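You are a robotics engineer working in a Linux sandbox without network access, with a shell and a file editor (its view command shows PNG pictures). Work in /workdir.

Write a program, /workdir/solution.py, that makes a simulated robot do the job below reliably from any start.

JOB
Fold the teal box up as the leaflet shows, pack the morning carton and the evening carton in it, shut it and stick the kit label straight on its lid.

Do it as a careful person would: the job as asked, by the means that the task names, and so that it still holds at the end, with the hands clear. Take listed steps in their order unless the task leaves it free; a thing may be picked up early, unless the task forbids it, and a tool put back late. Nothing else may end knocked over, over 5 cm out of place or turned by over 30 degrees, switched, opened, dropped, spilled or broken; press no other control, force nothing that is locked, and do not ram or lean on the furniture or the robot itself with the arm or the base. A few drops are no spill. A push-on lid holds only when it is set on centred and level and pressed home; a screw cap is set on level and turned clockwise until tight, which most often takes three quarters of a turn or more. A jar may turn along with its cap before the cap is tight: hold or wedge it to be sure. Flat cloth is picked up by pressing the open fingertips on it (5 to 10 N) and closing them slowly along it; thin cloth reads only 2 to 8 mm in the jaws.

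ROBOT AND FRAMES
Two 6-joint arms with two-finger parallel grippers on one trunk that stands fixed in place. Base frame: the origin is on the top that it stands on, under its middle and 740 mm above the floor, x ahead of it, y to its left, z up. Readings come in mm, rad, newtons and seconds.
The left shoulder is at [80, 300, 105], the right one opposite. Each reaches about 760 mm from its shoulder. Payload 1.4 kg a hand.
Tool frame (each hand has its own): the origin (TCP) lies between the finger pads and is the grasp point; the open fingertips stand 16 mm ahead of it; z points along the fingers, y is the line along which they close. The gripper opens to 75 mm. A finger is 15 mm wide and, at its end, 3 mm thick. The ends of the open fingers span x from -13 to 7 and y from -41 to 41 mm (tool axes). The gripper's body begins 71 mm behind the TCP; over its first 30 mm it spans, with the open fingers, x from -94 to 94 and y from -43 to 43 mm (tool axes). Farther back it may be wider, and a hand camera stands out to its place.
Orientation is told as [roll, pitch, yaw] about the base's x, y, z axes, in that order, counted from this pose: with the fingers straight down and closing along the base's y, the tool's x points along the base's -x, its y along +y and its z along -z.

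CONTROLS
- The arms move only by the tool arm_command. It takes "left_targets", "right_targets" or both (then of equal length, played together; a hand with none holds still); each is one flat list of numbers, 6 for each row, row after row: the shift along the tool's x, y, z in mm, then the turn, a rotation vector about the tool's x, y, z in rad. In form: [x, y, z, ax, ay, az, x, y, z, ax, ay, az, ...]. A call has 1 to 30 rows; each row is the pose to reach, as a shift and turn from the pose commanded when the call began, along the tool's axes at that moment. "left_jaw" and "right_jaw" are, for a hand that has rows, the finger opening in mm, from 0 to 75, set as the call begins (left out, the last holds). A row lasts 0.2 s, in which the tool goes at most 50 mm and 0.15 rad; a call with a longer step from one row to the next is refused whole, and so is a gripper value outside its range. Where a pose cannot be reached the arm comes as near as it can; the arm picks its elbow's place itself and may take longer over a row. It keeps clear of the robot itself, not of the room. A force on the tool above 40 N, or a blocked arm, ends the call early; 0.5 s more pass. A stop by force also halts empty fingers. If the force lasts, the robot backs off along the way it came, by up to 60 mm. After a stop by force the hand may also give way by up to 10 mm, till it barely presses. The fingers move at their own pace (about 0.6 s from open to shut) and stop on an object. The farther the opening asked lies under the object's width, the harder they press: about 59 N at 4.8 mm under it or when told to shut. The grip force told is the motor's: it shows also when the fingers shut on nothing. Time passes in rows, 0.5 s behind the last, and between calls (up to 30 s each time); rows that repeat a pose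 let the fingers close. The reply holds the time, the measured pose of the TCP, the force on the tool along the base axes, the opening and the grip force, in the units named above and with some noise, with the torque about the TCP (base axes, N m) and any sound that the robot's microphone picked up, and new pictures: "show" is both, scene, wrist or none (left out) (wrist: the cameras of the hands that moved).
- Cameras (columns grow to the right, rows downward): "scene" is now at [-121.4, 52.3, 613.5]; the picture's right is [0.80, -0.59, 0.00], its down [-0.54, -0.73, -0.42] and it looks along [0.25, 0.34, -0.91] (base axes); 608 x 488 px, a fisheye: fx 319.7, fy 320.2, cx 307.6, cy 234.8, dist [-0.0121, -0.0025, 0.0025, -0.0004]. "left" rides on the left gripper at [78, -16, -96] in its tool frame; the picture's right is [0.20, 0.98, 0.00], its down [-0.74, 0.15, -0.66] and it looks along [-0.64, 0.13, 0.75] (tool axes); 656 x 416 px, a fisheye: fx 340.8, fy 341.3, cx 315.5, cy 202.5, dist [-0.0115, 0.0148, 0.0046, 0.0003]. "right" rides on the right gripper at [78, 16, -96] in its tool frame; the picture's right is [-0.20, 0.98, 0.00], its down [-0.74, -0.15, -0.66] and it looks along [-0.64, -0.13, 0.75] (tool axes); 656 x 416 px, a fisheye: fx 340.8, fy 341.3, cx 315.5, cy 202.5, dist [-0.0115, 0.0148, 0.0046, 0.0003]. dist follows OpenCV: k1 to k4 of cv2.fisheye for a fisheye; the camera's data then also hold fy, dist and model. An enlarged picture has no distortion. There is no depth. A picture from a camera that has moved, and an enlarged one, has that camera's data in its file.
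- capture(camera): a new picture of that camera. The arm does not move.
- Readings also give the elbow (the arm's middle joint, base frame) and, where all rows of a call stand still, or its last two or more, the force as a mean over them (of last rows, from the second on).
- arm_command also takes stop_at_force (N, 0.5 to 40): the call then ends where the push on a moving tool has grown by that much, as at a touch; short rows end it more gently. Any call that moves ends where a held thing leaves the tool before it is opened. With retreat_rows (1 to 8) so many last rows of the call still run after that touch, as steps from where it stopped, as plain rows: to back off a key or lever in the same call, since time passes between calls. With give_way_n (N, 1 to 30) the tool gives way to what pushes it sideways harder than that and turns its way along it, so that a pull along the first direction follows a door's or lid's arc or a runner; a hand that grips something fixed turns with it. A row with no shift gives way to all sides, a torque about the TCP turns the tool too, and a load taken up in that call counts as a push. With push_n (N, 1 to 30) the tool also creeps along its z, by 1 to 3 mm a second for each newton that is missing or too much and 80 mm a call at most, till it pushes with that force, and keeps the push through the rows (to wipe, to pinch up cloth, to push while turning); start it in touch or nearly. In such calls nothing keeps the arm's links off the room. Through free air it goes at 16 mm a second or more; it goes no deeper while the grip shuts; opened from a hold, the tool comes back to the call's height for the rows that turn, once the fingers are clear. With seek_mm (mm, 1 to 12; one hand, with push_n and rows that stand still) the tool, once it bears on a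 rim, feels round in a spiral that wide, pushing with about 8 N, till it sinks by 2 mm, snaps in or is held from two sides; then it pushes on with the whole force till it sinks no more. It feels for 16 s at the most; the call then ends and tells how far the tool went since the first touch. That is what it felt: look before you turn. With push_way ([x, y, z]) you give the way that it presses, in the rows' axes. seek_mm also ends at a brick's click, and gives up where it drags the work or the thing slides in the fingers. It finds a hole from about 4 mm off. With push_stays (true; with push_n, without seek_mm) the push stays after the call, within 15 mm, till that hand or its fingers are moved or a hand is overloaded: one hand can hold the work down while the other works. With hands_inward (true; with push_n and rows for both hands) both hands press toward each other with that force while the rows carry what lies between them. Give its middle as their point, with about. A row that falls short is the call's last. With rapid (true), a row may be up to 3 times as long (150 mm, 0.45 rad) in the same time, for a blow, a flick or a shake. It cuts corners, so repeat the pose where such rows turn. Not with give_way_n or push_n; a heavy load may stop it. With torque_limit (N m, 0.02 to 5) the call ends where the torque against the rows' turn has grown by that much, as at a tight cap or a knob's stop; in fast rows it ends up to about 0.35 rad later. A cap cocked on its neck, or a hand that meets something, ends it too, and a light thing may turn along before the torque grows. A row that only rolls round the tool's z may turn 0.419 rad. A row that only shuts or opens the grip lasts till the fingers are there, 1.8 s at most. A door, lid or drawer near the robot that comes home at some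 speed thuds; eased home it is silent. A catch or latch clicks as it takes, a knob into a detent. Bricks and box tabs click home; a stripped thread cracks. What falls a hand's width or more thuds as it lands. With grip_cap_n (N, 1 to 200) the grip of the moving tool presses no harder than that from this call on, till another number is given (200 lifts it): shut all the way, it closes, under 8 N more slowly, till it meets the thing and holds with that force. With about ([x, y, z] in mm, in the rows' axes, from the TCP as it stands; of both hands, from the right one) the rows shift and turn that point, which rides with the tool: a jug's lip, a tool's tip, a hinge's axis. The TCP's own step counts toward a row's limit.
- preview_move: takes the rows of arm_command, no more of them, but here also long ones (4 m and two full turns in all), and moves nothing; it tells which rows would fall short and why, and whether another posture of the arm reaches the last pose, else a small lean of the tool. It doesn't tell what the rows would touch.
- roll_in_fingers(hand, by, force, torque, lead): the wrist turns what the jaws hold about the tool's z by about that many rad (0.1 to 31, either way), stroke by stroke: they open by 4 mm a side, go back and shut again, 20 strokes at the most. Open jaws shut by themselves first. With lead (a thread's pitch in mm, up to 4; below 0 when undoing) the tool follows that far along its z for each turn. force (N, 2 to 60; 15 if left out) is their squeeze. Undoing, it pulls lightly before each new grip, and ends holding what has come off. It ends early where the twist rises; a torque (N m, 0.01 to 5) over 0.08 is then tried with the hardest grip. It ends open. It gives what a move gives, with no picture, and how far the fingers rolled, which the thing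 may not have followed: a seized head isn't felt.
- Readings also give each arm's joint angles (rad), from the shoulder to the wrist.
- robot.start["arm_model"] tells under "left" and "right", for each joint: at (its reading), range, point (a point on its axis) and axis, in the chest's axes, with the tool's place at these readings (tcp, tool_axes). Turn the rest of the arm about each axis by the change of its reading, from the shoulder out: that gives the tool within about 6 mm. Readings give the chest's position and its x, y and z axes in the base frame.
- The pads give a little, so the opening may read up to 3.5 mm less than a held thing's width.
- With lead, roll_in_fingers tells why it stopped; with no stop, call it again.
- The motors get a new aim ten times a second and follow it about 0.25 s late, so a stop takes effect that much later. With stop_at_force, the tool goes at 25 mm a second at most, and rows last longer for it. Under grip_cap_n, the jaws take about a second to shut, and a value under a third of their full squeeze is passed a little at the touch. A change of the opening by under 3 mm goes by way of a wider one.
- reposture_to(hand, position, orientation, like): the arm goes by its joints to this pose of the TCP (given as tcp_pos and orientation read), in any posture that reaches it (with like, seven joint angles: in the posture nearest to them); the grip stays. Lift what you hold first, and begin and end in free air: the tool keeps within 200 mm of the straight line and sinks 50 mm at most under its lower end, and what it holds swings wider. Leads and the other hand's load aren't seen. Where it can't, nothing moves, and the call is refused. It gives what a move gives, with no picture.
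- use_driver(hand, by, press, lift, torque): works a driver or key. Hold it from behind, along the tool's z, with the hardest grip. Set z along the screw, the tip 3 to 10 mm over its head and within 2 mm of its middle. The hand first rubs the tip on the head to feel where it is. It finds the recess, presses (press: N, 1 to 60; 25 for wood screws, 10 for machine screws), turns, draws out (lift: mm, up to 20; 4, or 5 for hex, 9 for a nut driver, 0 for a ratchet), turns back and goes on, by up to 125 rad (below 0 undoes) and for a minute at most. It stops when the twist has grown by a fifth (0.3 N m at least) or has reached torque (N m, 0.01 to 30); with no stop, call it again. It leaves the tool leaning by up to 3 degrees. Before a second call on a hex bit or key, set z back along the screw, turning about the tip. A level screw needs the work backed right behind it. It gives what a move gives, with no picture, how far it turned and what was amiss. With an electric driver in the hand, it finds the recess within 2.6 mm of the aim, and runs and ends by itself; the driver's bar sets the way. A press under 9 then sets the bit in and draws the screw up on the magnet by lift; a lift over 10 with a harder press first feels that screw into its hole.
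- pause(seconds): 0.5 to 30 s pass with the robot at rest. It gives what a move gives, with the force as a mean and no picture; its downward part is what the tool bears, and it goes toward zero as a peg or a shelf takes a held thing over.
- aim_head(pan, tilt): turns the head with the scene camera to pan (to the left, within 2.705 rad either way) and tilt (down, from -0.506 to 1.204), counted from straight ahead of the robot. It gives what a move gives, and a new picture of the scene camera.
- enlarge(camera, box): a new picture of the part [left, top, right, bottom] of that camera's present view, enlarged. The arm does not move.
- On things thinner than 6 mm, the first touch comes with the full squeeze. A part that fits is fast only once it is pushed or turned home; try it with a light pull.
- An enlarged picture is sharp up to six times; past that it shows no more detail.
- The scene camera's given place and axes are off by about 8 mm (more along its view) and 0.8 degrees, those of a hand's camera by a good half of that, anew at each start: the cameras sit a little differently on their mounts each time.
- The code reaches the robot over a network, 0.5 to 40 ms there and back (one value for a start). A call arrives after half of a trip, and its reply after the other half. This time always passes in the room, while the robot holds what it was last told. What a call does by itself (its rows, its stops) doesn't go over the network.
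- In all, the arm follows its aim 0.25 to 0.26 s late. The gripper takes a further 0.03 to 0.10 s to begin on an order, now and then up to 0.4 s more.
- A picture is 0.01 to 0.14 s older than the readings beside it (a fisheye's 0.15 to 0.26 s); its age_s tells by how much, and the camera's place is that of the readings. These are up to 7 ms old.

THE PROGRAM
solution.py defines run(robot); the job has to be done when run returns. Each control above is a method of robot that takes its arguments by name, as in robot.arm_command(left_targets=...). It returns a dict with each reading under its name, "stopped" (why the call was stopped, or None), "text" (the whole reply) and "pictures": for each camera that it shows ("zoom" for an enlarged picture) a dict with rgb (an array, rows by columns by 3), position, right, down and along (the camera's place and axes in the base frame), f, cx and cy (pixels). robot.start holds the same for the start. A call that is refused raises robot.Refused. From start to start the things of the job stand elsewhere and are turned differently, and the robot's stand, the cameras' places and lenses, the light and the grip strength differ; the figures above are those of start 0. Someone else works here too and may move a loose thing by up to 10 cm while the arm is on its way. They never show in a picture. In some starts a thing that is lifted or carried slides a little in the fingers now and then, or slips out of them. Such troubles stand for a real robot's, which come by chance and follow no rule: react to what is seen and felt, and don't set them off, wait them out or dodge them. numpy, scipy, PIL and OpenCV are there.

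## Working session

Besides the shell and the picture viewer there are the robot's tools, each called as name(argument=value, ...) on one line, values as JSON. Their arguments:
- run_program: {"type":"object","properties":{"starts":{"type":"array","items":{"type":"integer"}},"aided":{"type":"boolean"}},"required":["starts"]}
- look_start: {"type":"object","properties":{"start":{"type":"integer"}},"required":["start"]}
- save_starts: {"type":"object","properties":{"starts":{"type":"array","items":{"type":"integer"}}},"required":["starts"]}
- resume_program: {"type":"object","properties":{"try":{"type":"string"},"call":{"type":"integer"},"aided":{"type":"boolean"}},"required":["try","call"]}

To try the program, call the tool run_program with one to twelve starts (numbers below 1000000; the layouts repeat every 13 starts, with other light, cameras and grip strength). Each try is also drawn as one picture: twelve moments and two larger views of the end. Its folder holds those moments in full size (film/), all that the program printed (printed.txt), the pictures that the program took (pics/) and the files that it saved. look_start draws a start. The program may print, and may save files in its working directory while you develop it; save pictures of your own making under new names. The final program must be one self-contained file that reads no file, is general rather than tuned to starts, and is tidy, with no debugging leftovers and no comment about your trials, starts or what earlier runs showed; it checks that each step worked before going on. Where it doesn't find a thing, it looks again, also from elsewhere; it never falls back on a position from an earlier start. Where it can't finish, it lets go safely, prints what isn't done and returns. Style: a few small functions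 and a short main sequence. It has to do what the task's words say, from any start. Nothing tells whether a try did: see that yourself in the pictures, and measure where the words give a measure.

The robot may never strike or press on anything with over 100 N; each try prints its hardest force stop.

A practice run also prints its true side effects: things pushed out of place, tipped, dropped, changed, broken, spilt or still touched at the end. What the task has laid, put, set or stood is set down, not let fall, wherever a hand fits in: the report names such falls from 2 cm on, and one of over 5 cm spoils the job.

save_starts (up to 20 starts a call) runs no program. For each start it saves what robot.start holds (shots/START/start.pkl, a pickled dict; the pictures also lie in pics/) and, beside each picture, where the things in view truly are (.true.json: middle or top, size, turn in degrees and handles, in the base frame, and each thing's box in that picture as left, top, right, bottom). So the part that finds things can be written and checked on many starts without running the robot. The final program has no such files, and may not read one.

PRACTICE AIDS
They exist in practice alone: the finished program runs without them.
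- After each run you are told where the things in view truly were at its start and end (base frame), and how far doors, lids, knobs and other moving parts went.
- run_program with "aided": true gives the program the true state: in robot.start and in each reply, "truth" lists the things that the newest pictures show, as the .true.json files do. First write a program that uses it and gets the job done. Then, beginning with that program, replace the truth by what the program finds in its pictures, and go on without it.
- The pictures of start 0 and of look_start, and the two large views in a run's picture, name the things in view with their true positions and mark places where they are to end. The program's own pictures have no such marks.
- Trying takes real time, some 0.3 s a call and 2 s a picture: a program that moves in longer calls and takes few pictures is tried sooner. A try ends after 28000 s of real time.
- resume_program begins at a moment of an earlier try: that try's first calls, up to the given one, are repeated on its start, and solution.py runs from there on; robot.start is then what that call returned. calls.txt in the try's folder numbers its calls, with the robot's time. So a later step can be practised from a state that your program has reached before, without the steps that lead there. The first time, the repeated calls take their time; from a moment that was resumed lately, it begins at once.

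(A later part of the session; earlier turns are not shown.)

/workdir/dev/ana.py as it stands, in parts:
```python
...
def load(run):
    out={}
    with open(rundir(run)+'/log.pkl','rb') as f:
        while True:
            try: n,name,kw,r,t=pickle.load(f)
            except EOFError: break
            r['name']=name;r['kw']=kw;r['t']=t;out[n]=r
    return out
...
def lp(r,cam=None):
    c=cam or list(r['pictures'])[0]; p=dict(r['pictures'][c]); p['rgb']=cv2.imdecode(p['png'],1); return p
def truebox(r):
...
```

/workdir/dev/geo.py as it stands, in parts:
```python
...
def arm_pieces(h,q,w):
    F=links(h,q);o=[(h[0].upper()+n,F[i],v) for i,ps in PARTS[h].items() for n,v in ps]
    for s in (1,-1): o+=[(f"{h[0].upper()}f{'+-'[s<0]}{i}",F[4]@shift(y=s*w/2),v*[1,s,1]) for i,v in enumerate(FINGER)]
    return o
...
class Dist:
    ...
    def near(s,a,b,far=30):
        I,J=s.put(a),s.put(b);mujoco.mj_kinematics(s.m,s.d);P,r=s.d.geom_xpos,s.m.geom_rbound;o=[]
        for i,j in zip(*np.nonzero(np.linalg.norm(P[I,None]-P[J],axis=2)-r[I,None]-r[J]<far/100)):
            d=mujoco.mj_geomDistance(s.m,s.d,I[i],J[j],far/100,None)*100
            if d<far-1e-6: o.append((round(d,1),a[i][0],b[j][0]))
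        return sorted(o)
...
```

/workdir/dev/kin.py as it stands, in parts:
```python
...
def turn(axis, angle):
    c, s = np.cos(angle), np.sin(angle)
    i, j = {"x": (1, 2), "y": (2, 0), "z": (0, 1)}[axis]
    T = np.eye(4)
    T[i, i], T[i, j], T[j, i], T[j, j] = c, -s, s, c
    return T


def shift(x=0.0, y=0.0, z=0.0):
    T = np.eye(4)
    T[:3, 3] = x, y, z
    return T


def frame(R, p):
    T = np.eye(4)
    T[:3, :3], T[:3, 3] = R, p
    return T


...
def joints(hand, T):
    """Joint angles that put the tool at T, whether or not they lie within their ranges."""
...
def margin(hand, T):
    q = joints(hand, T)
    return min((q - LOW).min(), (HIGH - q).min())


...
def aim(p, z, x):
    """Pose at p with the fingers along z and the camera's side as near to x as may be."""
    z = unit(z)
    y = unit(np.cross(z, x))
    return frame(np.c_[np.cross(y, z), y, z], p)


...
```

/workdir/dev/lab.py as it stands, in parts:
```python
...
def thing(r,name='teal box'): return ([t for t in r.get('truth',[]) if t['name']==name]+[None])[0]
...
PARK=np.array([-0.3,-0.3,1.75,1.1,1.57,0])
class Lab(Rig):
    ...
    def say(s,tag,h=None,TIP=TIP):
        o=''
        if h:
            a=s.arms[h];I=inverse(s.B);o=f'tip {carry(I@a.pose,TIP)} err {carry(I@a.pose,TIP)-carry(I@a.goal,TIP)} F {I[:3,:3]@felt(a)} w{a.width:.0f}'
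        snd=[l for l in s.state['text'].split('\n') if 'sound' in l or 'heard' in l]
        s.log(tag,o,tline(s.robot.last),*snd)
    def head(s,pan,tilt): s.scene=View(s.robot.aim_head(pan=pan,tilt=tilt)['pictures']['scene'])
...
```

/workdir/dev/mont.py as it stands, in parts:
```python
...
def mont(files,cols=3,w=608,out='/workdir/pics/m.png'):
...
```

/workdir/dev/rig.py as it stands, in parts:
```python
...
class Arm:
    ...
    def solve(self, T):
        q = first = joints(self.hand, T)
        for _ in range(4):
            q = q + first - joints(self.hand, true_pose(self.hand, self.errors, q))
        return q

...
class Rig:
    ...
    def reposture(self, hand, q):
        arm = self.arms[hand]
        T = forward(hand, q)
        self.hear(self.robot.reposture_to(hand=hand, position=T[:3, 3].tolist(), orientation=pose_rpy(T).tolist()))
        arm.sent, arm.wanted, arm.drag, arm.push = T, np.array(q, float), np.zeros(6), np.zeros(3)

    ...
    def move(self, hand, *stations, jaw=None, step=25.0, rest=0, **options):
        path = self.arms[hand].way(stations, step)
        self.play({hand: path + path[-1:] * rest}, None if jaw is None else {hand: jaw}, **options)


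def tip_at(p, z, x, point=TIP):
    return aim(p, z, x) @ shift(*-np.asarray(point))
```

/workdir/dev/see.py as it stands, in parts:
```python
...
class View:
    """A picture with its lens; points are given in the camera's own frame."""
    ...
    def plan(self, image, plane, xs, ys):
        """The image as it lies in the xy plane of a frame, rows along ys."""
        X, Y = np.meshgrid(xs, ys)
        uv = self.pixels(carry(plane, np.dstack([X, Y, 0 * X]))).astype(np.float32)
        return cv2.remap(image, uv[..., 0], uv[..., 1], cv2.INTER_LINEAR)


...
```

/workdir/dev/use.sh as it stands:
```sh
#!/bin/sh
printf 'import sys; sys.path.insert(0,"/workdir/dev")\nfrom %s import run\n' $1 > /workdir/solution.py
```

run_program(starts=[10,23], aided=true)

```text
start 10: the program crashed; ended at 13 s after 9 calls; force stops 1, the hardest at 40 N; side effects: none; picture: runs/011_start10/film.png
truly, at the start (base frame, mm): teal box middle [262.0, -20.0, 2.0], turned 93.0 degrees; morning carton middle [205.0, -449.0, 9.0], turned 78.0 degrees; teal box inside top [258.0, -20.0, 3.0], turned 93.0 degrees; evening carton middle [261.0, -321.0, 9.0], turned 141.0 degrees; kit label middle [266.0, 375.0, 75.0], turned 127.0 degrees; label feeder middle [234.0, 351.0, 38.0], turned 127.0 degrees; teal box left inner wall middle [273.0, -202.0, 2.0], turned to -0.0 degrees (shut 90.0, open 0.0); teal box left wall top middle [271.0, -170.0, 2.0], turned to -0.0 degrees (shut 90.0, open 0.0); teal box left front ear middle [348.0, -122.0, 2.0], turned to -0.0 degrees (shut 90.0, open 0.0); teal box right inner wall middle [251.0, 163.0, 2.0], turned to -0.0 degrees (shut 90.0, open 0.0); teal box left outer wall middle [269.0, -138.0, 2.0], turned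 to -0.0 degrees (shut 90.0, open 0.0); teal box right front ear middle [335.0, 92.0, 2.0], turned to -0.0 degrees (shut 90.0, open 0.0); teal box right wall top middle [253.0, 131.0, 2.0], turned to -0.0 degrees (shut 90.0, open 0.0); teal box right outer wall middle [255.0, 98.0, 2.0], turned to -0.0 degrees (shut 90.0, open 0.0); teal box left back ear middle [189.0, -132.0, 2.0], turned to 0.0 degrees (shut 90.0, open 0.0); teal box front wall middle [342.0, -15.0, 2.0], turned to 0.0 degrees (shut 90.0, open 0.0)
truly, at the end (base frame, mm): teal box middle [260.0, -22.0, 2.0], turned 92.0 degrees; morning carton middle [205.0, -449.0, 9.0], turned 78.0 degrees; teal box inside top [256.0, -22.0, 3.0], turned 92.0 degrees; evening carton middle [261.0, -321.0, 9.0], turned 141.0 degrees; kit label middle [266.0, 375.0, 75.0], turned 127.0 degrees; teal box right back ear middle [177.0, 83.0, 2.0], turned to 1.4 degrees (shut 90.0, open 0.0); teal box front wall middle [341.0, -19.0, 2.0], turned to -0.0 degrees (shut 90.0, open 0.0); teal box right outer wall middle [256.0, 96.0, 2.0], turned to 0.6 degrees (shut 90.0, open 0.0); teal box left front ear middle [343.0, -126.0, 2.0], turned to -0.0 degrees (shut 90.0, open 0.0); teal box back wall middle [179.0, -25.0, 2.0], turned to 0.0 degrees (shut 90.0, open 0.0); teal box right wall top middle [254.0, 129.0, 2.0], turned to 0.0 degrees (shut 90.0, open 0.0); teal box right lid wing middle [96.0, 71.0, 2.0], turned to 1.4 degrees (shut 90.0, open 0.0); teal box left outer wall middle [264.0, -140.0, 2.0], turned to 0.1 degrees (shut 90.0, open 0.0); teal box right inner wall middle [253.0, 161.0, 3.0], turned to 0.0 degrees (shut 90.0, open 0.0); teal box lid middle [100.0, -28.0, 2.0], turned to 0.0 degrees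 (shut 90.0, open 0.0); teal box right front ear middle [336.0, 88.0, 2.0], turned to 0.4 degrees (shut 90.0, open 0.0)
truly, parts that move: teal box left inner wall turns from 90 (shut) to 0 (open) degrees: -0 at the start, -0 to -0 on the way, -0 at the end; teal box left wall top turns from 90 (shut) to 0 (open) degrees: -0 at the start, -0 to -0 on the way, -0 at the end; teal box left front ear turns from 90 (shut) to 0 (open) degrees: -0 at the start, -0 to -0 on the way, -0 at the end; teal box right inner wall turns from 90 (shut) to 0 (open) degrees: -0 at the start, -0 to -0 on the way, 0 at the end; teal box left outer wall turns from 90 (shut) to 0 (open) degrees: -0 at the start, -0 to 0.1 on the way, 0.1 at the end; teal box right front ear turns from 90 (shut) to 0 (open) degrees: -0 at the start, -0 to 0.4 on the way, 0.4 at the end; teal box right wall top turns from 90 (shut) to 0 (open) degrees: -0 at the start, -0 to -0 on the way, 0 at the end; teal box right outer wall turns from 90 (shut) to 0 (open) degrees: -0 at the start, -0 to 2.2 on the way, 0.6 at the end
Traceback (most recent call last):
  File "/workdir/dev/e2.py", line 10, in run
    (front if g.no==10 else side)(g,B,V)
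    ~~~~~~~~~~~~~~~~~~~~~~~~~~~~~^^^^^^^
  File "/workdir/dev/e2.py", line 32, in front
    else: g.move('right',arc(57,top),arc(75,top),S(-122,70),step=8)
          ~~~~~~^^^^^^^^^^^^^^^^^^^^^^^^^^^^^^^^^^^^^^^^^^^^^^^^^^^
  File "/workdir/dev/rig.py", line 93, in move
    self.play({hand: path + path[-1:] * rest}, None if jaw is None else {hand: jaw}, **options)
    ~~~~~~~~~^^^^^^^^^^^^^^^^^^^^^^^^^^^^^^^^^^^^^^^^^^^^^^^^^^^^^^^^^^^^^^^^^^^^^^^^^^^^^^^^^^
  File "/workdir/dev/rig.py", line 89, in play
    raise Trouble(self.state["stopped"] or self.state["text"])
rig.Trouble: stopped in row 3 (left hand): the force on the tool passed its limit at 40 N (the readings are from after the stop); the commanded pose is now the measured one

start 23: the program ran to its end; ended at 147 s after 41 calls; force stops 0; side effects: tk box is still touched; picture: runs/011_start23/film.png
truly, at the start (base frame, mm): teal box middle [262.0, -20.0, 2.0], turned 93.0 degrees; morning carton middle [205.0, -449.0, 9.0], turned 78.0 degrees; teal box inside top [258.0, -20.0, 3.0], turned 93.0 degrees; evening carton middle [261.0, -321.0, 9.0], turned 141.0 degrees; kit label middle [266.0, 375.0, 75.0], turned 127.0 degrees; label feeder middle [234.0, 351.0, 38.0], turned 127.0 degrees; teal box left inner wall middle [273.0, -202.0, 2.0], turned to -0.0 degrees (shut 90.0, open 0.0); teal box left wall top middle [271.0, -170.0, 2.0], turned to -0.0 degrees (shut 90.0, open 0.0); teal box left front ear middle [348.0, -122.0, 2.0], turned to -0.0 degrees (shut 90.0, open 0.0); teal box right inner wall middle [251.0, 163.0, 2.0], turned to -0.0 degrees (shut 90.0, open 0.0); teal box left outer wall middle [269.0, -138.0, 2.0], turned to -0.0 degrees (shut 90.0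, open 0.0); teal box right front ear middle [335.0, 92.0, 2.0], turned to -0.0 degrees (shut 90.0, open 0.0); teal box right wall top middle [253.0, 131.0, 2.0], turned to -0.0 degrees (shut 90.0, open 0.0); teal box right outer wall middle [255.0, 98.0, 2.0], turned to -0.0 degrees (shut 90.0, open 0.0); teal box left back ear middle [189.0, -132.0, 2.0], turned to 0.0 degrees (shut 90.0, open 0.0); teal box front wall middle [342.0, -15.0, 2.0], turned to 0.0 degrees (shut 90.0, open 0.0)
truly, at the end (base frame, mm): teal box middle [263.0, -21.0, 2.0], turned 94.0 degrees; morning carton middle [205.0, -449.0, 9.0], turned 78.0 degrees; teal box inside top [259.0, -22.0, 3.0], turned 94.0 degrees; evening carton middle [261.0, -321.0, 9.0], turned 141.0 degrees; kit label middle [266.0, 375.0, 75.0], turned 127.0 degrees; teal box right outer wall middle [255.0, 96.0, 2.0], turned to 0.1 degrees (shut 90.0, open 0.0); teal box right wall top middle [253.0, 129.0, 2.0], turned to -0.0 degrees (shut 90.0, open 0.0); teal box right front ear middle [336.0, 91.0, 2.0], turned to 0.1 degrees (shut 90.0, open 0.0); teal box right back ear middle [177.0, 81.0, 2.0], turned to 0.1 degrees (shut 90.0, open 0.0); teal box right inner wall middle [251.0, 161.0, 2.0], turned to -0.0 degrees (shut 90.0, open 0.0); teal box front wall middle [343.0, -16.0, 2.0], turned to 0.0 degrees (shut 90.0, open 0.0); teal box back wall middle [182.0, -26.0, 2.0], turned to 0.0 degrees (shut 90.0, open 0.0); teal box left wall top middle [269.0, -126.0, 62.0], turned to 5.8 degrees (shut 90.0, open 0.0); teal box left inner wall middle [269.0, -118.0, 93.0], turned to 25.7 degrees (shut 90.0, open 0.0); teal box left outer wall middle [269.0, -117.0, 30.0], turned to 74.7 degrees (shut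 90.0, open 0.0); teal box right lid wing middle [96.0, 67.0, 2.0], turned to 0.1 degrees (shut 90.0, open 0.0)
truly, parts that move: teal box left inner wall turns from 90 (shut) to 0 (open) degrees: -0 at the start, -0 to 54.4 on the way, 25.7 at the end; teal box left wall top turns from 90 (shut) to 0 (open) degrees: -0 at the start, -0.1 to 18.6 on the way, 5.8 at the end; teal box left front ear turns from 90 (shut) to 0 (open) degrees: -0 at the start, -0 to -0 on the way, -0 at the end; teal box right inner wall turns from 90 (shut) to 0 (open) degrees: -0 at the start, -0 to -0 on the way, -0 at the end; teal box left outer wall turns from 90 (shut) to 0 (open) degrees: -0 at the start, -0 to 140.6 on the way, 74.7 at the end; teal box right front ear turns from 90 (shut) to 0 (open) degrees: -0 at the start, -0 to 0.1 on the way, 0.1 at the end; teal box right wall top turns from 90 (shut) to 0 (open) degrees: -0 at the start, -0 to -0 on the way, -0 at the end; teal box right outer wall turns from 90 (shut) to 0 (open) degrees: -0 at the start, -0 to 0.2 on the way, 0.1 at the end
```

```bash
cd /workdir; cat runs/011*/out.txt | sed 's/box \[262, -20, 2\] 93\/0//'
```

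```text
[4] hold tip [67.7 53.3  6. ] err [ 1.5 -1.7 -0.8] F [ -0.2   0.5 -10.5] w75  
[7] push tip [ -40.9 -107.5   -5.2] err [-0.9  1.  -3.3] F [0.2 3.4 0.5] w75  F1
[8] lifted tip [ -44.2 -103.8   11.8] err [ -4.2  -2.9 -14.8] F [0.3 3.5 0.9] w75 box [260, -22, 5] 92/2 F12 rO2 rbe2 rw2
[4] hold tip [66.2 -2.2  9.2] err [-0.  -2.2  2.4] F [ -0.5   0.3 -11.1] w75  
[7] push tip [-212.5  -23.2    3.4] err [-1.5  1.8  3.4] F [ 5.5 -0.2 -3.3] w75  
[8] lifted 20 tip [-168.7  -27.5   75.7] err [ 5.  -2.5 -2.5] F [ 0.6  0.4 -1.3] w75  
[9] released   
[11] push tip [-208.2  -24.4    3. ] err [2.8 0.6 3. ] F [ 4.3  0.2 -3.5] w75  
[12] lifted 20 tip [-168.8  -27.2   77. ] err [ 4.9 -2.2 -1.2] F [ 0.8  0.3 -1.7] w75  
[13] released   
[15] push tip [-214.4  -22.7    3.4] err [-3.4  2.3  3.4] F [ 7.4  0.4 -7.2] w75  
[16] lifted 20 tip [-168.7  -27.2   75.6] err [ 5.1 -2.2 -2.6] F [ 0.4  0.4 -0.6] w75  lI1 lT1
[17] released   lI1 lT1
[20] (-152, 80, 10) tip [-152.5  -26.    80.3] err [-0.5 -1.   0.3] F [ 0.2  0.  -0. ] w0 box [262, -20, 2] 94/0 lI22
[21] released  box [262, -20, 2] 94/0 lI22
[22] 4s  box [262, -20, 2] 94/0 lI22
[24] (-105, 100, 0) tip [-109.8  -24.6   99. ] err [-4.8  0.4 -1. ] F [ 1.3  0.1 -0.5] w0 box [262, -21, 2] 94/0 lI41 lO58 lT10
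[25] released  box [263, -21, 2] 94/0 lI23 lO24 lT2
[26] 4s  box [263, -21, 2] 94/0 lI23 lO24 lT2
[28] (-55, 97, 0) tip [-59.  -25.   96.5] err [-4.   0.  -0.5] F [0.8 0.2 0.3] w0 box [263, -21, 2] 94/0 lI35 lO92 lT8
[29] released  box [263, -21, 2] 94/0 lI24 lO44 lT3
[30] 4s  box [263, -21, 2] 94/0 lI24 lO44 lT3
[32] (-15, 60, 0) tip [-15.9 -24.7  62.9] err [-0.9  0.3  2.9] F [ 0.5  0.1 -1.5] w0 box [263, -21, 2] 94/0 lI37 lO125 lT8
[33] released  box [263, -21, 2] 94/0 lI24 lO62 lT3
[34] 4s  box [263, -21, 2] 94/0 lI24 lO62 lT3
[36] (-20, 20, 0) tip [-11.9 -28.9  27. ] err [ 8.1 -3.9  7. ] F [-0.9  0.1 -1.5] w0 box [263, -21, 2] 94/0 lI54 lO141 lT19
[38] released  box [263, -21, 2] 94/0 lI26 lO75 lT6
[39] 4s  box [263, -21, 2] 94/0 lI26 lO75 lT6
[40] 34s  box [263, -21, 2] 94/0 lI26 lO75 lT6
```

```bash
cd /workdir/dev
python3 - <<'EOF'
from ana import *
np.set_printoptions(precision=2,suppress=True,linewidth=200)
for run in ('11_10','11_23','8'):
    L=load(run)
    for n in list(L)[3:10]:
        r=L[n];print(run,n,r['left_force'],r['right_force'],np.array(r['left_joint angles']), np.array(r['right_joint angles']))
print(load('11_10')[9]['text'])
EOF
```

```text
11_10 3 [-0.8, -0.7, 0.5] [0.1, 0.6, 1.6] [ 0.82 -0.31  0.    2.49  0.33  1.09 -0.54] [-0.3  -0.3   0.    1.74  1.11  1.57  0.01]
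11_10 4 [-1.0, 2.7, 15.2] [0.2, 0.2, 1.8] [ 0.82 -0.23  0.    2.61  0.15  1.1  -0.55] [-0.3  -0.3   0.    1.74  1.11  1.57  0.01]
11_10 5 [-1.3, 0.9, 14.0] [-3.0, -0.3, -0.7] [ 0.82 -0.23  0.    2.61  0.15  1.1  -0.55] [ 0.57  0.53  0.    1.44  1.17  1.06 -1.01]
11_10 6 [-1.5, 1.6, 15.4] [3.2, 1.1, 0.4] [ 0.82 -0.23  0.    2.62  0.15  1.1  -0.55] [ 0.57  0.54  0.    1.53  1.06  1.06 -1.01]
11_10 7 [-1.2, 0.5, 15.9] [7.6, 0.7, 1.6] [ 0.82 -0.23  0.    2.62  0.15  1.1  -0.55] [ 0.58  0.52  0.    1.59  1.04  1.05 -1.  ]
11_10 8 [-1.3, 1.3, 14.2] [4.5, -0.5, -3.9] [ 0.82 -0.23  0.    2.62  0.14  1.09 -0.55] [ 0.59  0.49  0.    1.56  1.11  1.07 -1.  ]
11_10 9 [-1.6, 0.9, 0.6] [0.8, -0.3, 1.0] [ 0.82 -0.24  0.    2.62  0.12  1.08 -0.55] [ 0.59  0.48  0.    1.54  1.11  1.07 -1.  ]
11_23 3 [4.3, -1.0, 0.1] [0.4, 0.8, 1.2] [ 0.65 -0.13  0.    2.35  0.37  0.99 -0.7 ] [-0.29 -0.3   0.    1.74  1.1   1.57  0.  ]
11_23 4 [-0.1, 2.6, 17.6] [0.7, 0.1, 1.7] [ 0.65 -0.06  0.    2.46  0.2   1.   -0.7 ] [-0.29 -0.3   0.    1.74  1.1   1.57  0.  ]
11_23 5 [-0.9, 0.8, 15.6] [4.3, -0.6, 0.8] [ 0.65 -0.06  0.    2.46  0.2   1.   -0.7 ] [ 0.06  0.12  0.    2.02  0.99  1.11 -0.  ]
11_23 6 [-0.7, 2.3, 15.3] [-0.8, -2.6, 6.3] [ 0.65 -0.06  0.    2.46  0.2   1.   -0.7 ] [0.07 0.16 0.   2.1  0.88 1.11 0.  ]
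11_23 7 [0.1, 2.1, 15.7] [-0.6, -4.8, 6.0] [ 0.65 -0.06  0.    2.46  0.2   1.   -0.7 ] [0.09 0.16 0.   2.1  0.87 1.12 0.03]
11_23 8 [-0.9, 1.0, 15.4] [-0.9, -1.5, -0.6] [ 0.65 -0.06  0.    2.46  0.2   1.   -0.7 ] [0.31 0.1  0.   1.85 1.11 1.24 0.25]
11_23 9 [0.3, 3.0, 16.0] [1.1, 0.6, 1.6] [ 0.65 -0.06  0.    2.46  0.2   1.   -0.7 ] [ 0.05  0.08  0.    1.8   1.27  1.11 -0.03]
8 3 [3.2, -2.2, 0.6] [0.5, 1.2, 1.5] [ 0.77  0.    0.    2.13  0.64  1.2  -0.68] [-0.3  -0.3   0.    1.75  1.1   1.57  0.  ]
8 4 [-0.7, 0.4, 14.7] [0.5, 0.5, 2.3] [ 0.77  0.05  0.    2.24  0.49  1.21 -0.69] [-0.3  -0.3   0.    1.75  1.1   1.57  0.  ]
8 5 [-2.7, 1.0, 15.6] [2.2, -0.7, 2.2] [ 0.77  0.05  0.    2.24  0.49  1.21 -0.69] [0.25 0.12 0.   1.99 0.99 1.42 0.18]
8 6 [-2.1, 1.6, 14.9] [1.2, -0.6, 6.5] [ 0.77  0.05  0.    2.24  0.49  1.21 -0.69] [0.27 0.17 0.   2.07 0.88 1.42 0.19]
8 7 [-1.9, 1.4, 15.7] [-3.9, -5.2, 3.4] [ 0.77  0.05  0.    2.24  0.49  1.21 -0.69] [0.28 0.17 0.   2.07 0.87 1.43 0.22]
8 8 [-1.7, 1.5, 15.3] [-2.0, -4.9, -0.8] [ 0.77  0.05  0.    2.24  0.49  1.21 -0.69] [0.29 0.17 0.   2.07 0.88 1.41 0.22]
8 9 [-2.7, 1.5, 15.9] [-4.1, -3.8, -3.1] [ 0.77  0.05  0.    2.24  0.49  1.21 -0.69] [0.29 0.17 0.   2.05 0.9  1.41 0.22]
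clock: 13.3
left_tcp_pos: [207.5, 55.6, 18.4]
left_orientation: [-0.016, -0.789, -1.531]
left_force: [-1.6, 0.9, 0.6]
left_wrist_torque: [-0.09, -0.01, -0.02]
left_gripper_width: 75.1
left_gripper_force: 0.0
left_joint angles: [0.82, -0.237, 0.0, 2.615, 0.12, 1.077, -0.548]
left_elbow: [32.7, 334.4, 361.7]
right_tcp_pos: [340.4, -56.9, 47.6]
right_orientation: [0.276, -0.417, 1.529]
right_force: [0.8, -0.3, 1.0]
right_wrist_torque: [0.03, -0.01, -0.02]
right_gripper_width: 75.1
right_gripper_force: 0.0
right_joint angles: [0.588, 0.483, 0.0, 1.539, 1.108, 1.075, -0.997]
right_elbow: [178.9, -222.0, 338.3]
right joints allow a turn about the tool's z of: [3.142, -1.047]
chest position: [-0.2, 0.0, 104.8]
chest axes: [[1.0, 0.0, 0.0], [0.0, 1.0, 0.0], [0.0, 0.0, 1.0]]
head pan, tilt: [0.0, 1.051]
stops so far: 1, the hardest at 40 N
stopped in row 3 (left hand): the force on the tool passed its limit at 40 N (the readings are from after the stop); the commanded pose is now the measured one
```

```bash
cd /workdir/dev; python3 - <<'EOF'
from geo import *
np.set_printoptions(precision=2,suppress=True,linewidth=200)
D=Dist()
# reach of the right arm: fingertip at radius r, height z; pitch range (deg from vertical, + = body toward own base), camera tangential / outward
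for cam,x in (('out',[1,0,0]),('tang',[0,1,0])):
  print(cam)
  for z in (0,40,80,120,160,200):
    row=[]
    for r in (80,110,140,170,200,250,300,400,500,600):
        ok=[]
        for p in range(-40,91,5):
            T=shift(60+r,-300,z)@turn('y',-np.radians(p))@aim([0,0,0],[0,0,-1],x)@shift(z=-16)
            if margin('right',T)>.05:
                P=arm_pieces('right',joints('right',T),75)
                if not D.near(P[:1],P[3:],5): ok.append(p)
        row.append(f'{r}:'+(f'{min(ok)}..{max(ok)}' if ok else '-'))
    print(z,*row)
EOF
```

```text
out
0 80:- 110:- 140:- 170:- 200:- 250:- 300:- 400:- 500:- 600:-
40 80:- 110:- 140:- 170:- 200:- 250:- 300:- 400:- 500:- 600:-
80 80:- 110:- 140:- 170:- 200:- 250:- 300:- 400:- 500:- 600:-
120 80:- 110:- 140:- 170:- 200:- 250:- 300:- 400:- 500:- 600:-
160 80:- 110:- 140:- 170:- 200:- 250:- 300:- 400:- 500:- 600:-
200 80:- 110:- 140:- 170:- 200:- 250:- 300:- 400:- 500:- 600:-
tang
0 80:-40..-30 110:-40..-10 140:-40..90 170:-40..90 200:-40..40 250:-35..40 300:-25..50 400:-15..70 500:0..80 600:20..90
40 80:-40..-35 110:-40..-10 140:-35..10 170:-30..45 200:-30..50 250:-25..50 300:-20..55 400:-10..75 500:5..80 600:25..90
80 80:- 110:-15..-5 140:-15..15 170:-20..55 200:-15..60 250:-15..60 300:-10..65 400:-5..80 500:10..85 600:30..90
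120 80:- 110:10..20 140:0..35 170:-5..65 200:-5..70 250:-5..70 300:-5..70 400:5..85 500:15..90 600:30..90
160 80:- 110:- 140:20..40 170:10..65 200:5..75 250:5..80 300:5..80 400:10..90 500:20..90 600:35..90
200 80:- 110:- 140:- 170:25..60 200:20..80 250:15..85 300:15..90 400:15..90 500:25..90 600:40..90
```

```bash
cd /workdir/dev; cat > e3.py <<'EOF'
from lab import *
def run(robot):
    g=Lab(robot);N=np.array([0,0,-7.])
    if g.no%13==10:
        B=g.B;g.reposture('left',PARK);g.head(0,1.05)
        P=lambda a,z=3,d=(0,0):shift(*d)@B@turn('z',np.radians(a))@tip_at([0,0,z],[0,0,-1],[-.81,.59,0])
        g.reposture('right',g.arms['right'].solve(P(-90,30)));g.move('right',P(-90),(P(-90),N),step=10,jaw=75);g.say('down','right')
        for a in (-60,0,45,87): g.move('right',(P(a),N));g.say(f'turn {a}','right')
        g.head(0,1.05)
        for d in ((-20,0),(-40,0),(-40,20),(-10,20)): g.move('right',(P(87,3,d),N),step=8);g.say(f'drag {d}','right')
        g.move('right',P(87,3,d),P(87,40,d),step=10);g.say('up','right')
    else:
        b=thing(robot.start);B=g.B=place(*b['centre'][:2],np.radians(b['yaw']));g.reposture('right',PARK);g.head(.5,1.05)
        P=lambda z=3,d=(0,0):shift(*d)@B@tip_at([0,20,z],[0,0,-1],[0,1,0])
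        g.reposture('left',g.arms['left'].solve(P(40)));g.move('left',P(),(P(-5),N),step=10,jaw=75);g.say('down','left')
        for d in ((0,-40),(0,-80),(-40,-110)): g.move('left',(P(-5,d),N),step=8);g.say(f'drag {d}','left')
        g.move('left',P(3,d),P(60,d),step=10);g.say('up','left')
EOF
python3 fake.py e3 10; sh use.sh e3
```

```text
calls 14 time 19
```

run_program(starts=[10,0], aided=true)

```text
start 10: the program ran to its end; ended at 21 s after 14 calls; force stops 0; side effects: none; picture: runs/012_start10/film.png
truly, at the start (base frame, mm): teal box middle [262.0, -20.0, 2.0], turned 93.0 degrees; morning carton middle [205.0, -449.0, 9.0], turned 78.0 degrees; teal box inside top [258.0, -20.0, 3.0], turned 93.0 degrees; evening carton middle [261.0, -321.0, 9.0], turned 141.0 degrees; kit label middle [266.0, 375.0, 75.0], turned 127.0 degrees; label feeder middle [234.0, 351.0, 38.0], turned 127.0 degrees; teal box left inner wall middle [273.0, -202.0, 2.0], turned to -0.0 degrees (shut 90.0, open 0.0); teal box left wall top middle [271.0, -170.0, 2.0], turned to -0.0 degrees (shut 90.0, open 0.0); teal box left front ear middle [348.0, -122.0, 2.0], turned to -0.0 degrees (shut 90.0, open 0.0); teal box right inner wall middle [251.0, 163.0, 2.0], turned to -0.0 degrees (shut 90.0, open 0.0); teal box left outer wall middle [269.0, -138.0, 2.0], turned to -0.0 degrees (shut 90.0, open 0.0); teal box right front ear middle [335.0, 92.0, 2.0], turned to -0.0 degrees (shut 90.0, open 0.0); teal box right wall top middle [253.0, 131.0, 2.0], turned to -0.0 degrees (shut 90.0, open 0.0); teal box right outer wall middle [255.0, 98.0, 2.0], turned to -0.0 degrees (shut 90.0, open 0.0); teal box left back ear middle [189.0, -132.0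, 2.0], turned to 0.0 degrees (shut 90.0, open 0.0); teal box front wall middle [342.0, -15.0, 2.0], turned to 0.0 degrees (shut 90.0, open 0.0)
truly, at the end (base frame, mm): teal box middle [226.0, -56.0, 2.0], turned 95.0 degrees; morning carton middle [205.0, -449.0, 9.0], turned 78.0 degrees; teal box inside top [222.0, -57.0, 3.0], turned 95.0 degrees; evening carton middle [261.0, -321.0, 9.0], turned 141.0 degrees; kit label middle [266.0, 375.0, 75.0], turned 127.0 degrees; teal box right outer wall middle [216.0, 61.0, 2.0], turned to 0.1 degrees (shut 90.0, open 0.0); teal box right front ear middle [296.0, 58.0, 2.0], turned to 0.0 degrees (shut 90.0, open 0.0); teal box front wall middle [307.0, -49.0, 2.0], turned to 0.1 degrees (shut 90.0, open 0.0); teal box right wall top middle [213.0, 94.0, 2.0], turned to -0.0 degrees (shut 90.0, open 0.0); teal box right back ear middle [137.0, 43.0, 2.0], turned to 0.0 degrees (shut 90.0, open 0.0); teal box back wall middle [145.0, -64.0, 2.0], turned to -0.0 degrees (shut 90.0, open 0.0); teal box right inner wall middle [210.0, 126.0, 2.0], turned to -0.0 degrees (shut 90.0, open 0.0); teal box left front ear middle [315.0, -156.0, 2.0], turned to 0.0 degrees (shut 90.0, open 0.0); teal box left outer wall middle [237.0, -174.0, 2.0], turned to 0.0 degrees (shut 90.0, open 0.0); teal box right lid wing middle [57.0, 27.0, 2.0], turned to 0.0 degrees (shut 90.0, open 0.0); teal box left back ear middle [157.0, -171.0, 2.0], turned to 0.1 degrees (shut 90.0, open 0.0)
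truly, parts that move: teal box left inner wall turns from 90 (shut) to 0 (open) degrees: -0 at the start, -0 to -0 on the way, -0 at the end; teal box left wall top turns from 90 (shut) to 0 (open) degrees: -0 at the start, -0 to -0 on the way, 0 at the end; teal box left front ear turns from 90 (shut) to 0 (open) degrees: -0 at the start, -0 to -0 on the way, 0 at the end; teal box right inner wall turns from 90 (shut) to 0 (open) degrees: -0 at the start, -0 to -0 on the way, -0 at the end; teal box left outer wall turns from 90 (shut) to 0 (open) degrees: -0 at the start, -0 to 0.1 on the way, 0 at the end; teal box right front ear turns from 90 (shut) to 0 (open) degrees: -0 at the start, -0 to -0 on the way, 0 at the end; teal box right wall top turns from 90 (shut) to 0 (open) degrees: -0 at the start, -0 to -0 on the way, -0 at the end; teal box right outer wall turns from 90 (shut) to 0 (open) degrees: -0 at the start, -0 to 0.2 on the way, 0.1 at the end

start 0: the program crashed; ended at 5 s after 4 calls; force stops 0; side effects: none; picture: runs/012_start0/film.png
truly, at the start (base frame, mm): teal box middle [231.0, 252.0, 2.0], turned 76.0 degrees; morning carton middle [290.0, -126.0, 9.0], turned 3.0 degrees; teal box inside top [227.0, 253.0, 3.0], turned 76.0 degrees; evening carton middle [86.0, -130.0, 9.0], turned -33.0 degrees; kit label middle [52.0, 531.0, 75.0], turned 52.0 degrees; teal box right front ear middle [335.0, 337.0, 2.0], turned to -0.0 degrees (shut 90.0, open 0.0); teal box front wall middle [310.0, 233.0, 2.0], turned to 0.0 degrees (shut 90.0, open 0.0); teal box right outer wall middle [260.0, 367.0, 2.0], turned to -0.0 degrees (shut 90.0, open 0.0); teal box right wall top middle [268.0, 399.0, 2.0], turned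 to -0.0 degrees (shut 90.0, open 0.0); teal box right inner wall middle [276.0, 430.0, 2.0], turned to -0.0 degrees (shut 90.0, open 0.0); teal box left front ear middle [282.0, 129.0, 2.0], turned to -0.0 degrees (shut 90.0, open 0.0); teal box right back ear middle [180.0, 376.0, 2.0], turned to 0.0 degrees (shut 90.0, open 0.0); teal box back wall middle [153.0, 272.0, 2.0], turned to -0.0 degrees (shut 90.0, open 0.0); teal box left outer wall middle [203.0, 138.0, 2.0], turned to -0.0 degrees (shut 90.0, open 0.0); teal box left wall top middle [194.0, 106.0, 2.0], turned to -0.0 degrees (shut 90.0, open 0.0); teal box left back ear middle [128.0, 168.0, 2.0], turned to 0.0 degrees (shut 90.0, open 0.0)
truly, at the end (base frame, mm): teal box middle [231.0, 252.0, 2.0], turned 76.0 degrees; morning carton middle [290.0, -126.0, 9.0], turned 3.0 degrees; teal box inside top [227.0, 253.0, 3.0], turned 76.0 degrees; evening carton middle [86.0, -130.0, 9.0], turned -33.0 degrees; kit label middle [52.0, 531.0, 75.0], turned 52.0 degrees; teal box back wall middle [153.0, 272.0, 2.0], turned to -0.0 degrees (shut 90.0, open 0.0); teal box front wall middle [310.0, 233.0, 2.0], turned to 0.0 degrees (shut 90.0, open 0.0); teal box left outer wall middle [203.0, 138.0, 2.0], turned to -0.0 degrees (shut 90.0, open 0.0); teal box right outer wall middle [260.0, 367.0, 2.0], turned to -0.0 degrees (shut 90.0, open 0.0); teal box left back ear middle [128.0, 168.0, 2.0], turned to 0.0 degrees (shut 90.0, open 0.0); teal box right back ear middle [180.0, 376.0, 2.0], turned to 0.0 degrees (shut 90.0, open 0.0); teal box lid middle [76.0, 291.0, 2.0], turned to -0.0 degrees (shut 90.0, open 0.0); teal box left front ear middle [282.0, 129.0, 2.0], turned to -0.0 degrees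 (shut 90.0, open 0.0); teal box right front ear middle [335.0, 337.0, 2.0], turned to -0.0 degrees (shut 90.0, open 0.0); teal box left wall top middle [194.0, 106.0, 2.0], turned to -0.0 degrees (shut 90.0, open 0.0); teal box right wall top middle [268.0, 399.0, 2.0], turned to -0.0 degrees (shut 90.0, open 0.0)
truly, parts that move: teal box right front ear turns from 90 (shut) to 0 (open) degrees: -0 at the start, -0 to -0 on the way, -0 at the end; teal box front wall turns from 90 (shut) to 0 (open) degrees: 0 at the start, 0 to 0 on the way, 0 at the end; teal box right outer wall turns from 90 (shut) to 0 (open) degrees: -0 at the start, -0 to -0 on the way, -0 at the end; teal box right wall top turns from 90 (shut) to 0 (open) degrees: -0 at the start, -0 to -0 on the way, -0 at the end; teal box right inner wall turns from 90 (shut) to 0 (open) degrees: -0 at the start, -0 to -0 on the way, -0 at the end; teal box left front ear turns from 90 (shut) to 0 (open) degrees: -0 at the start, -0 to -0 on the way, -0 at the end; teal box right back ear turns from 90 (shut) to 0 (open) degrees: 0 at the start, 0 to 0 on the way, 0 at the end; teal box back wall turns from 90 (shut) to 0 (open) degrees: -0 at the start, -0 to -0 on the way, -0 at the end
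Traceback (most recent call last):
  File "/workdir/dev/e3.py", line 15, in run
    g.reposture('left',g.arms['left'].solve(P(40)));g.move('left',P(),(P(-5),N),step=10,jaw=75);g.say('down','left')
                                                    ~~~~~~^^^^^^^^^^^^^^^^^^^^^^^^^^^^^^^^^^^^^
  File "/workdir/dev/rig.py", line 93, in move
    self.play({hand: path + path[-1:] * rest}, None if jaw is None else {hand: jaw}, **options)
    ~~~~~~~~~^^^^^^^^^^^^^^^^^^^^^^^^^^^^^^^^^^^^^^^^^^^^^^^^^^^^^^^^^^^^^^^^^^^^^^^^^^^^^^^^^^
  File "/workdir/dev/rig.py", line 89, in play
    raise Trouble(self.state["stopped"] or self.state["text"])
rig.Trouble: clock: 5.1
left_tcp_pos: [213.0, 256.3, 34.6]
left_orientation: [-0.005, -0.003, -0.244]
left_force: [-0.3, 1.4, 2.9]
left_wrist_torque: [-0.01, 0.05, -0.07]
left_gripper_width: 74.8
left_gripper_force: 0.0
left_joint angles: [0.267, -0.208, 0.0, 2.375, 0.969, 1.566, 0.023]
left_elbow: [28.0, 310.7, 364.1]
left hand out of reach, approached as far as the arm can: row 3 (row 3: the arm would meet the robot's body; short by 4.0 mm and 0.0 rad)
right_tcp_pos: [323.6, -380.4, 223.8]
right_orientation: [0.009, -0.594, -0.309]
right_force: [0.8, 0.5, 1.0]
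right_wrist_torque: [0.01, 0.02, 0.0]
right_gripper_width: 75.0
right_gripper_force: 0.1
right_joint angles: [-0.298, -0.298, 0.0, 1.744, 1.103, 1.567, 0.007]
right_elbow: [6.4, -283.6, 356.3]
left joints allow a turn about the tool's z of: [0.0, -2.094]
chest position: [0.0, -0.1, 105.1]
chest axes: [[1.0, 0.0, 0.0], [0.0, 1.0, 0.0], [0.0, 0.0, 1.0]]
head pan, tilt: [0.501, 1.051]
```

```bash
cd /workdir; cat runs/012*/out.txt; cd dev; python3 -c "
from mont import *
import glob
mont(sorted(glob.glob('../runs/012_start10/film/*'))[5::3]+sorted(glob.glob('../runs/012_start0/film/*'))[5::3],3,500)"
```

```text
[4] down tip [-2.2 -0.   3.7] err [-2.2 -0.   0.7] F [ 0.   0.1 -6.8] w75 box [262, -20, 2] 93/0 
[5] turn -60 tip [ -3.2 -15.4   4.5] err [ -3.2 -15.4   1.5] F [ 1.4  2.4 -9.4] w75 box [262, -20, 2] 93/0 
[6] turn 0 tip [ 18.7 -24.2   5.7] err [ 18.7 -24.2   2.7] F [-1.2  2.5 -6.6] w75 box [246, -19, 2] 95/0 
[7] turn 45 tip [ 33.3 -15.8   7.7] err [ 33.3 -15.8   4.7] F [-3.3  0.9 -5.5] w75 box [238, -30, 2] 96/0 
[8] turn 87 tip [30.3  0.4  8.9] err [30.3  0.4  5.9] F [-3.4 -1.6 -7.3] w75 box [239, -46, 2] 95/0 
[10] drag (-20, 0) tip [28.6  6.9  8.5] err [ 27.6 -13.1   5.5] F [-2.3  1.3 -5.2] w75 box [238, -50, 2] 95/0 
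[11] drag (-40, 0) tip [20.3 24.2  7.3] err [ 18.5 -15.7   4.3] F [-1.3  2.7 -4.2] w75 box [227, -56, 1] 95/0 
[12] drag (-40, 20) tip [20.2 28.2  4.1] err [ -1.7 -10.8   1.1] F [ 0.7  2.7 -5. ] w75 box [225, -57, 2] 95/0 
[13] drag (-10, 20) tip [17.  23.   5.3] err [-3.4 14.   2.3] F [ -0.3  -2.5 -10.9] w75 box [225, -57, 2] 95/0 
[14] up tip [21.1 10.2 38.3] err [ 0.6  1.1 -1.7] F [-0.1 -0.2  0.4] w75 box [226, -56, 2] 95/0 
```

View /workdir/pics/m.png

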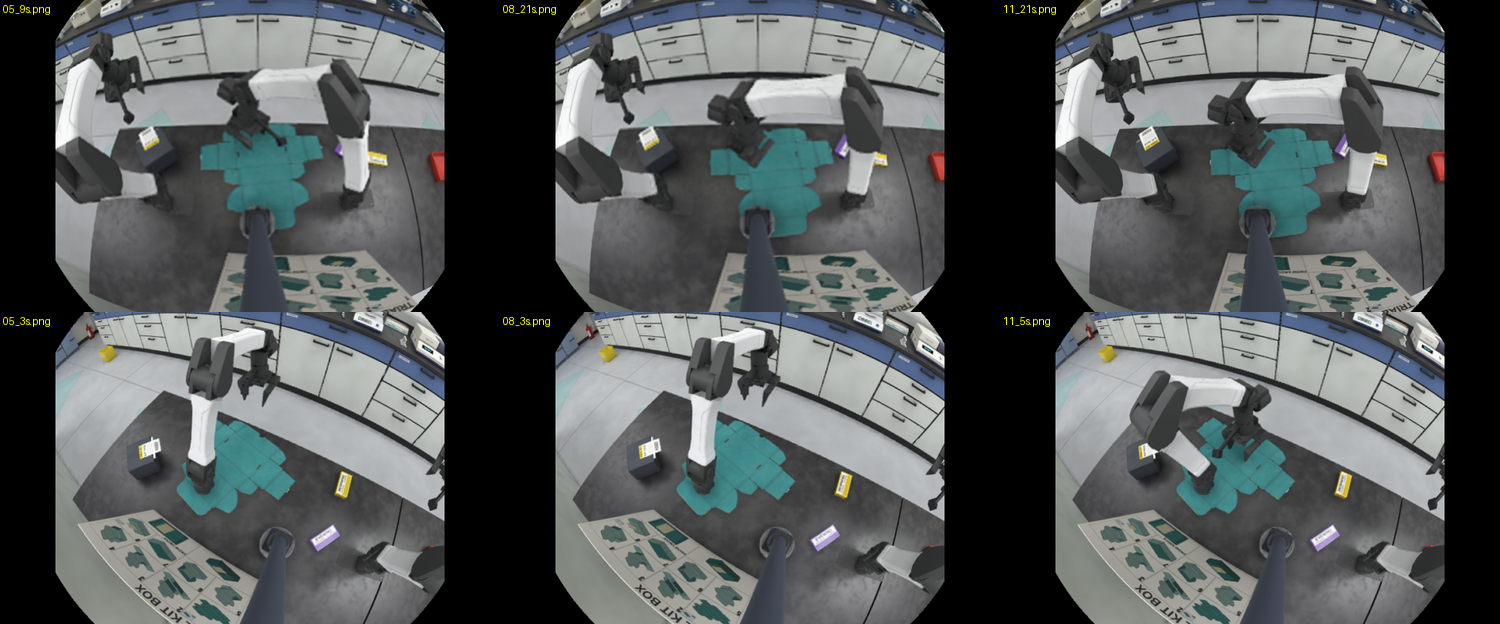

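```bash
cd /workdir/dev
python3 - <<'EOF'
from ana import *
from see import View
import pickle
ims=[]
for s in range(13):
    st=pickle.load(open(f'../shots/{s}/start.pkl','rb'));v=View(st['pictures']['scene'])
    k=3.0;xs=np.arange(700,-700,-k);ys=np.arange(600,-250,-k)
    im=v.plan(v.rgb,frame(np.array([[0,1,0],[1,0,0],[0,0,-1.]]),[0,0,0]),xs,ys).copy()
    im=(255*(im/255)**.7).astype(np.uint8)
    for x in (0,200,400): cv2.line(im,(0,int((600-x)/k)),(999,int((600-x)/k)),(255,255,0),1)
    for y in (-300,0,300): cv2.line(im,(int((700-y)/k),0),(int((700-y)/k),999),(255,255,0),1)
    cv2.putText(im,str(s),(5,20),0,.7,(255,0,0),2);ims.append(im)
mont(ims,4,467)
EOF
```

```text
(no output)
```

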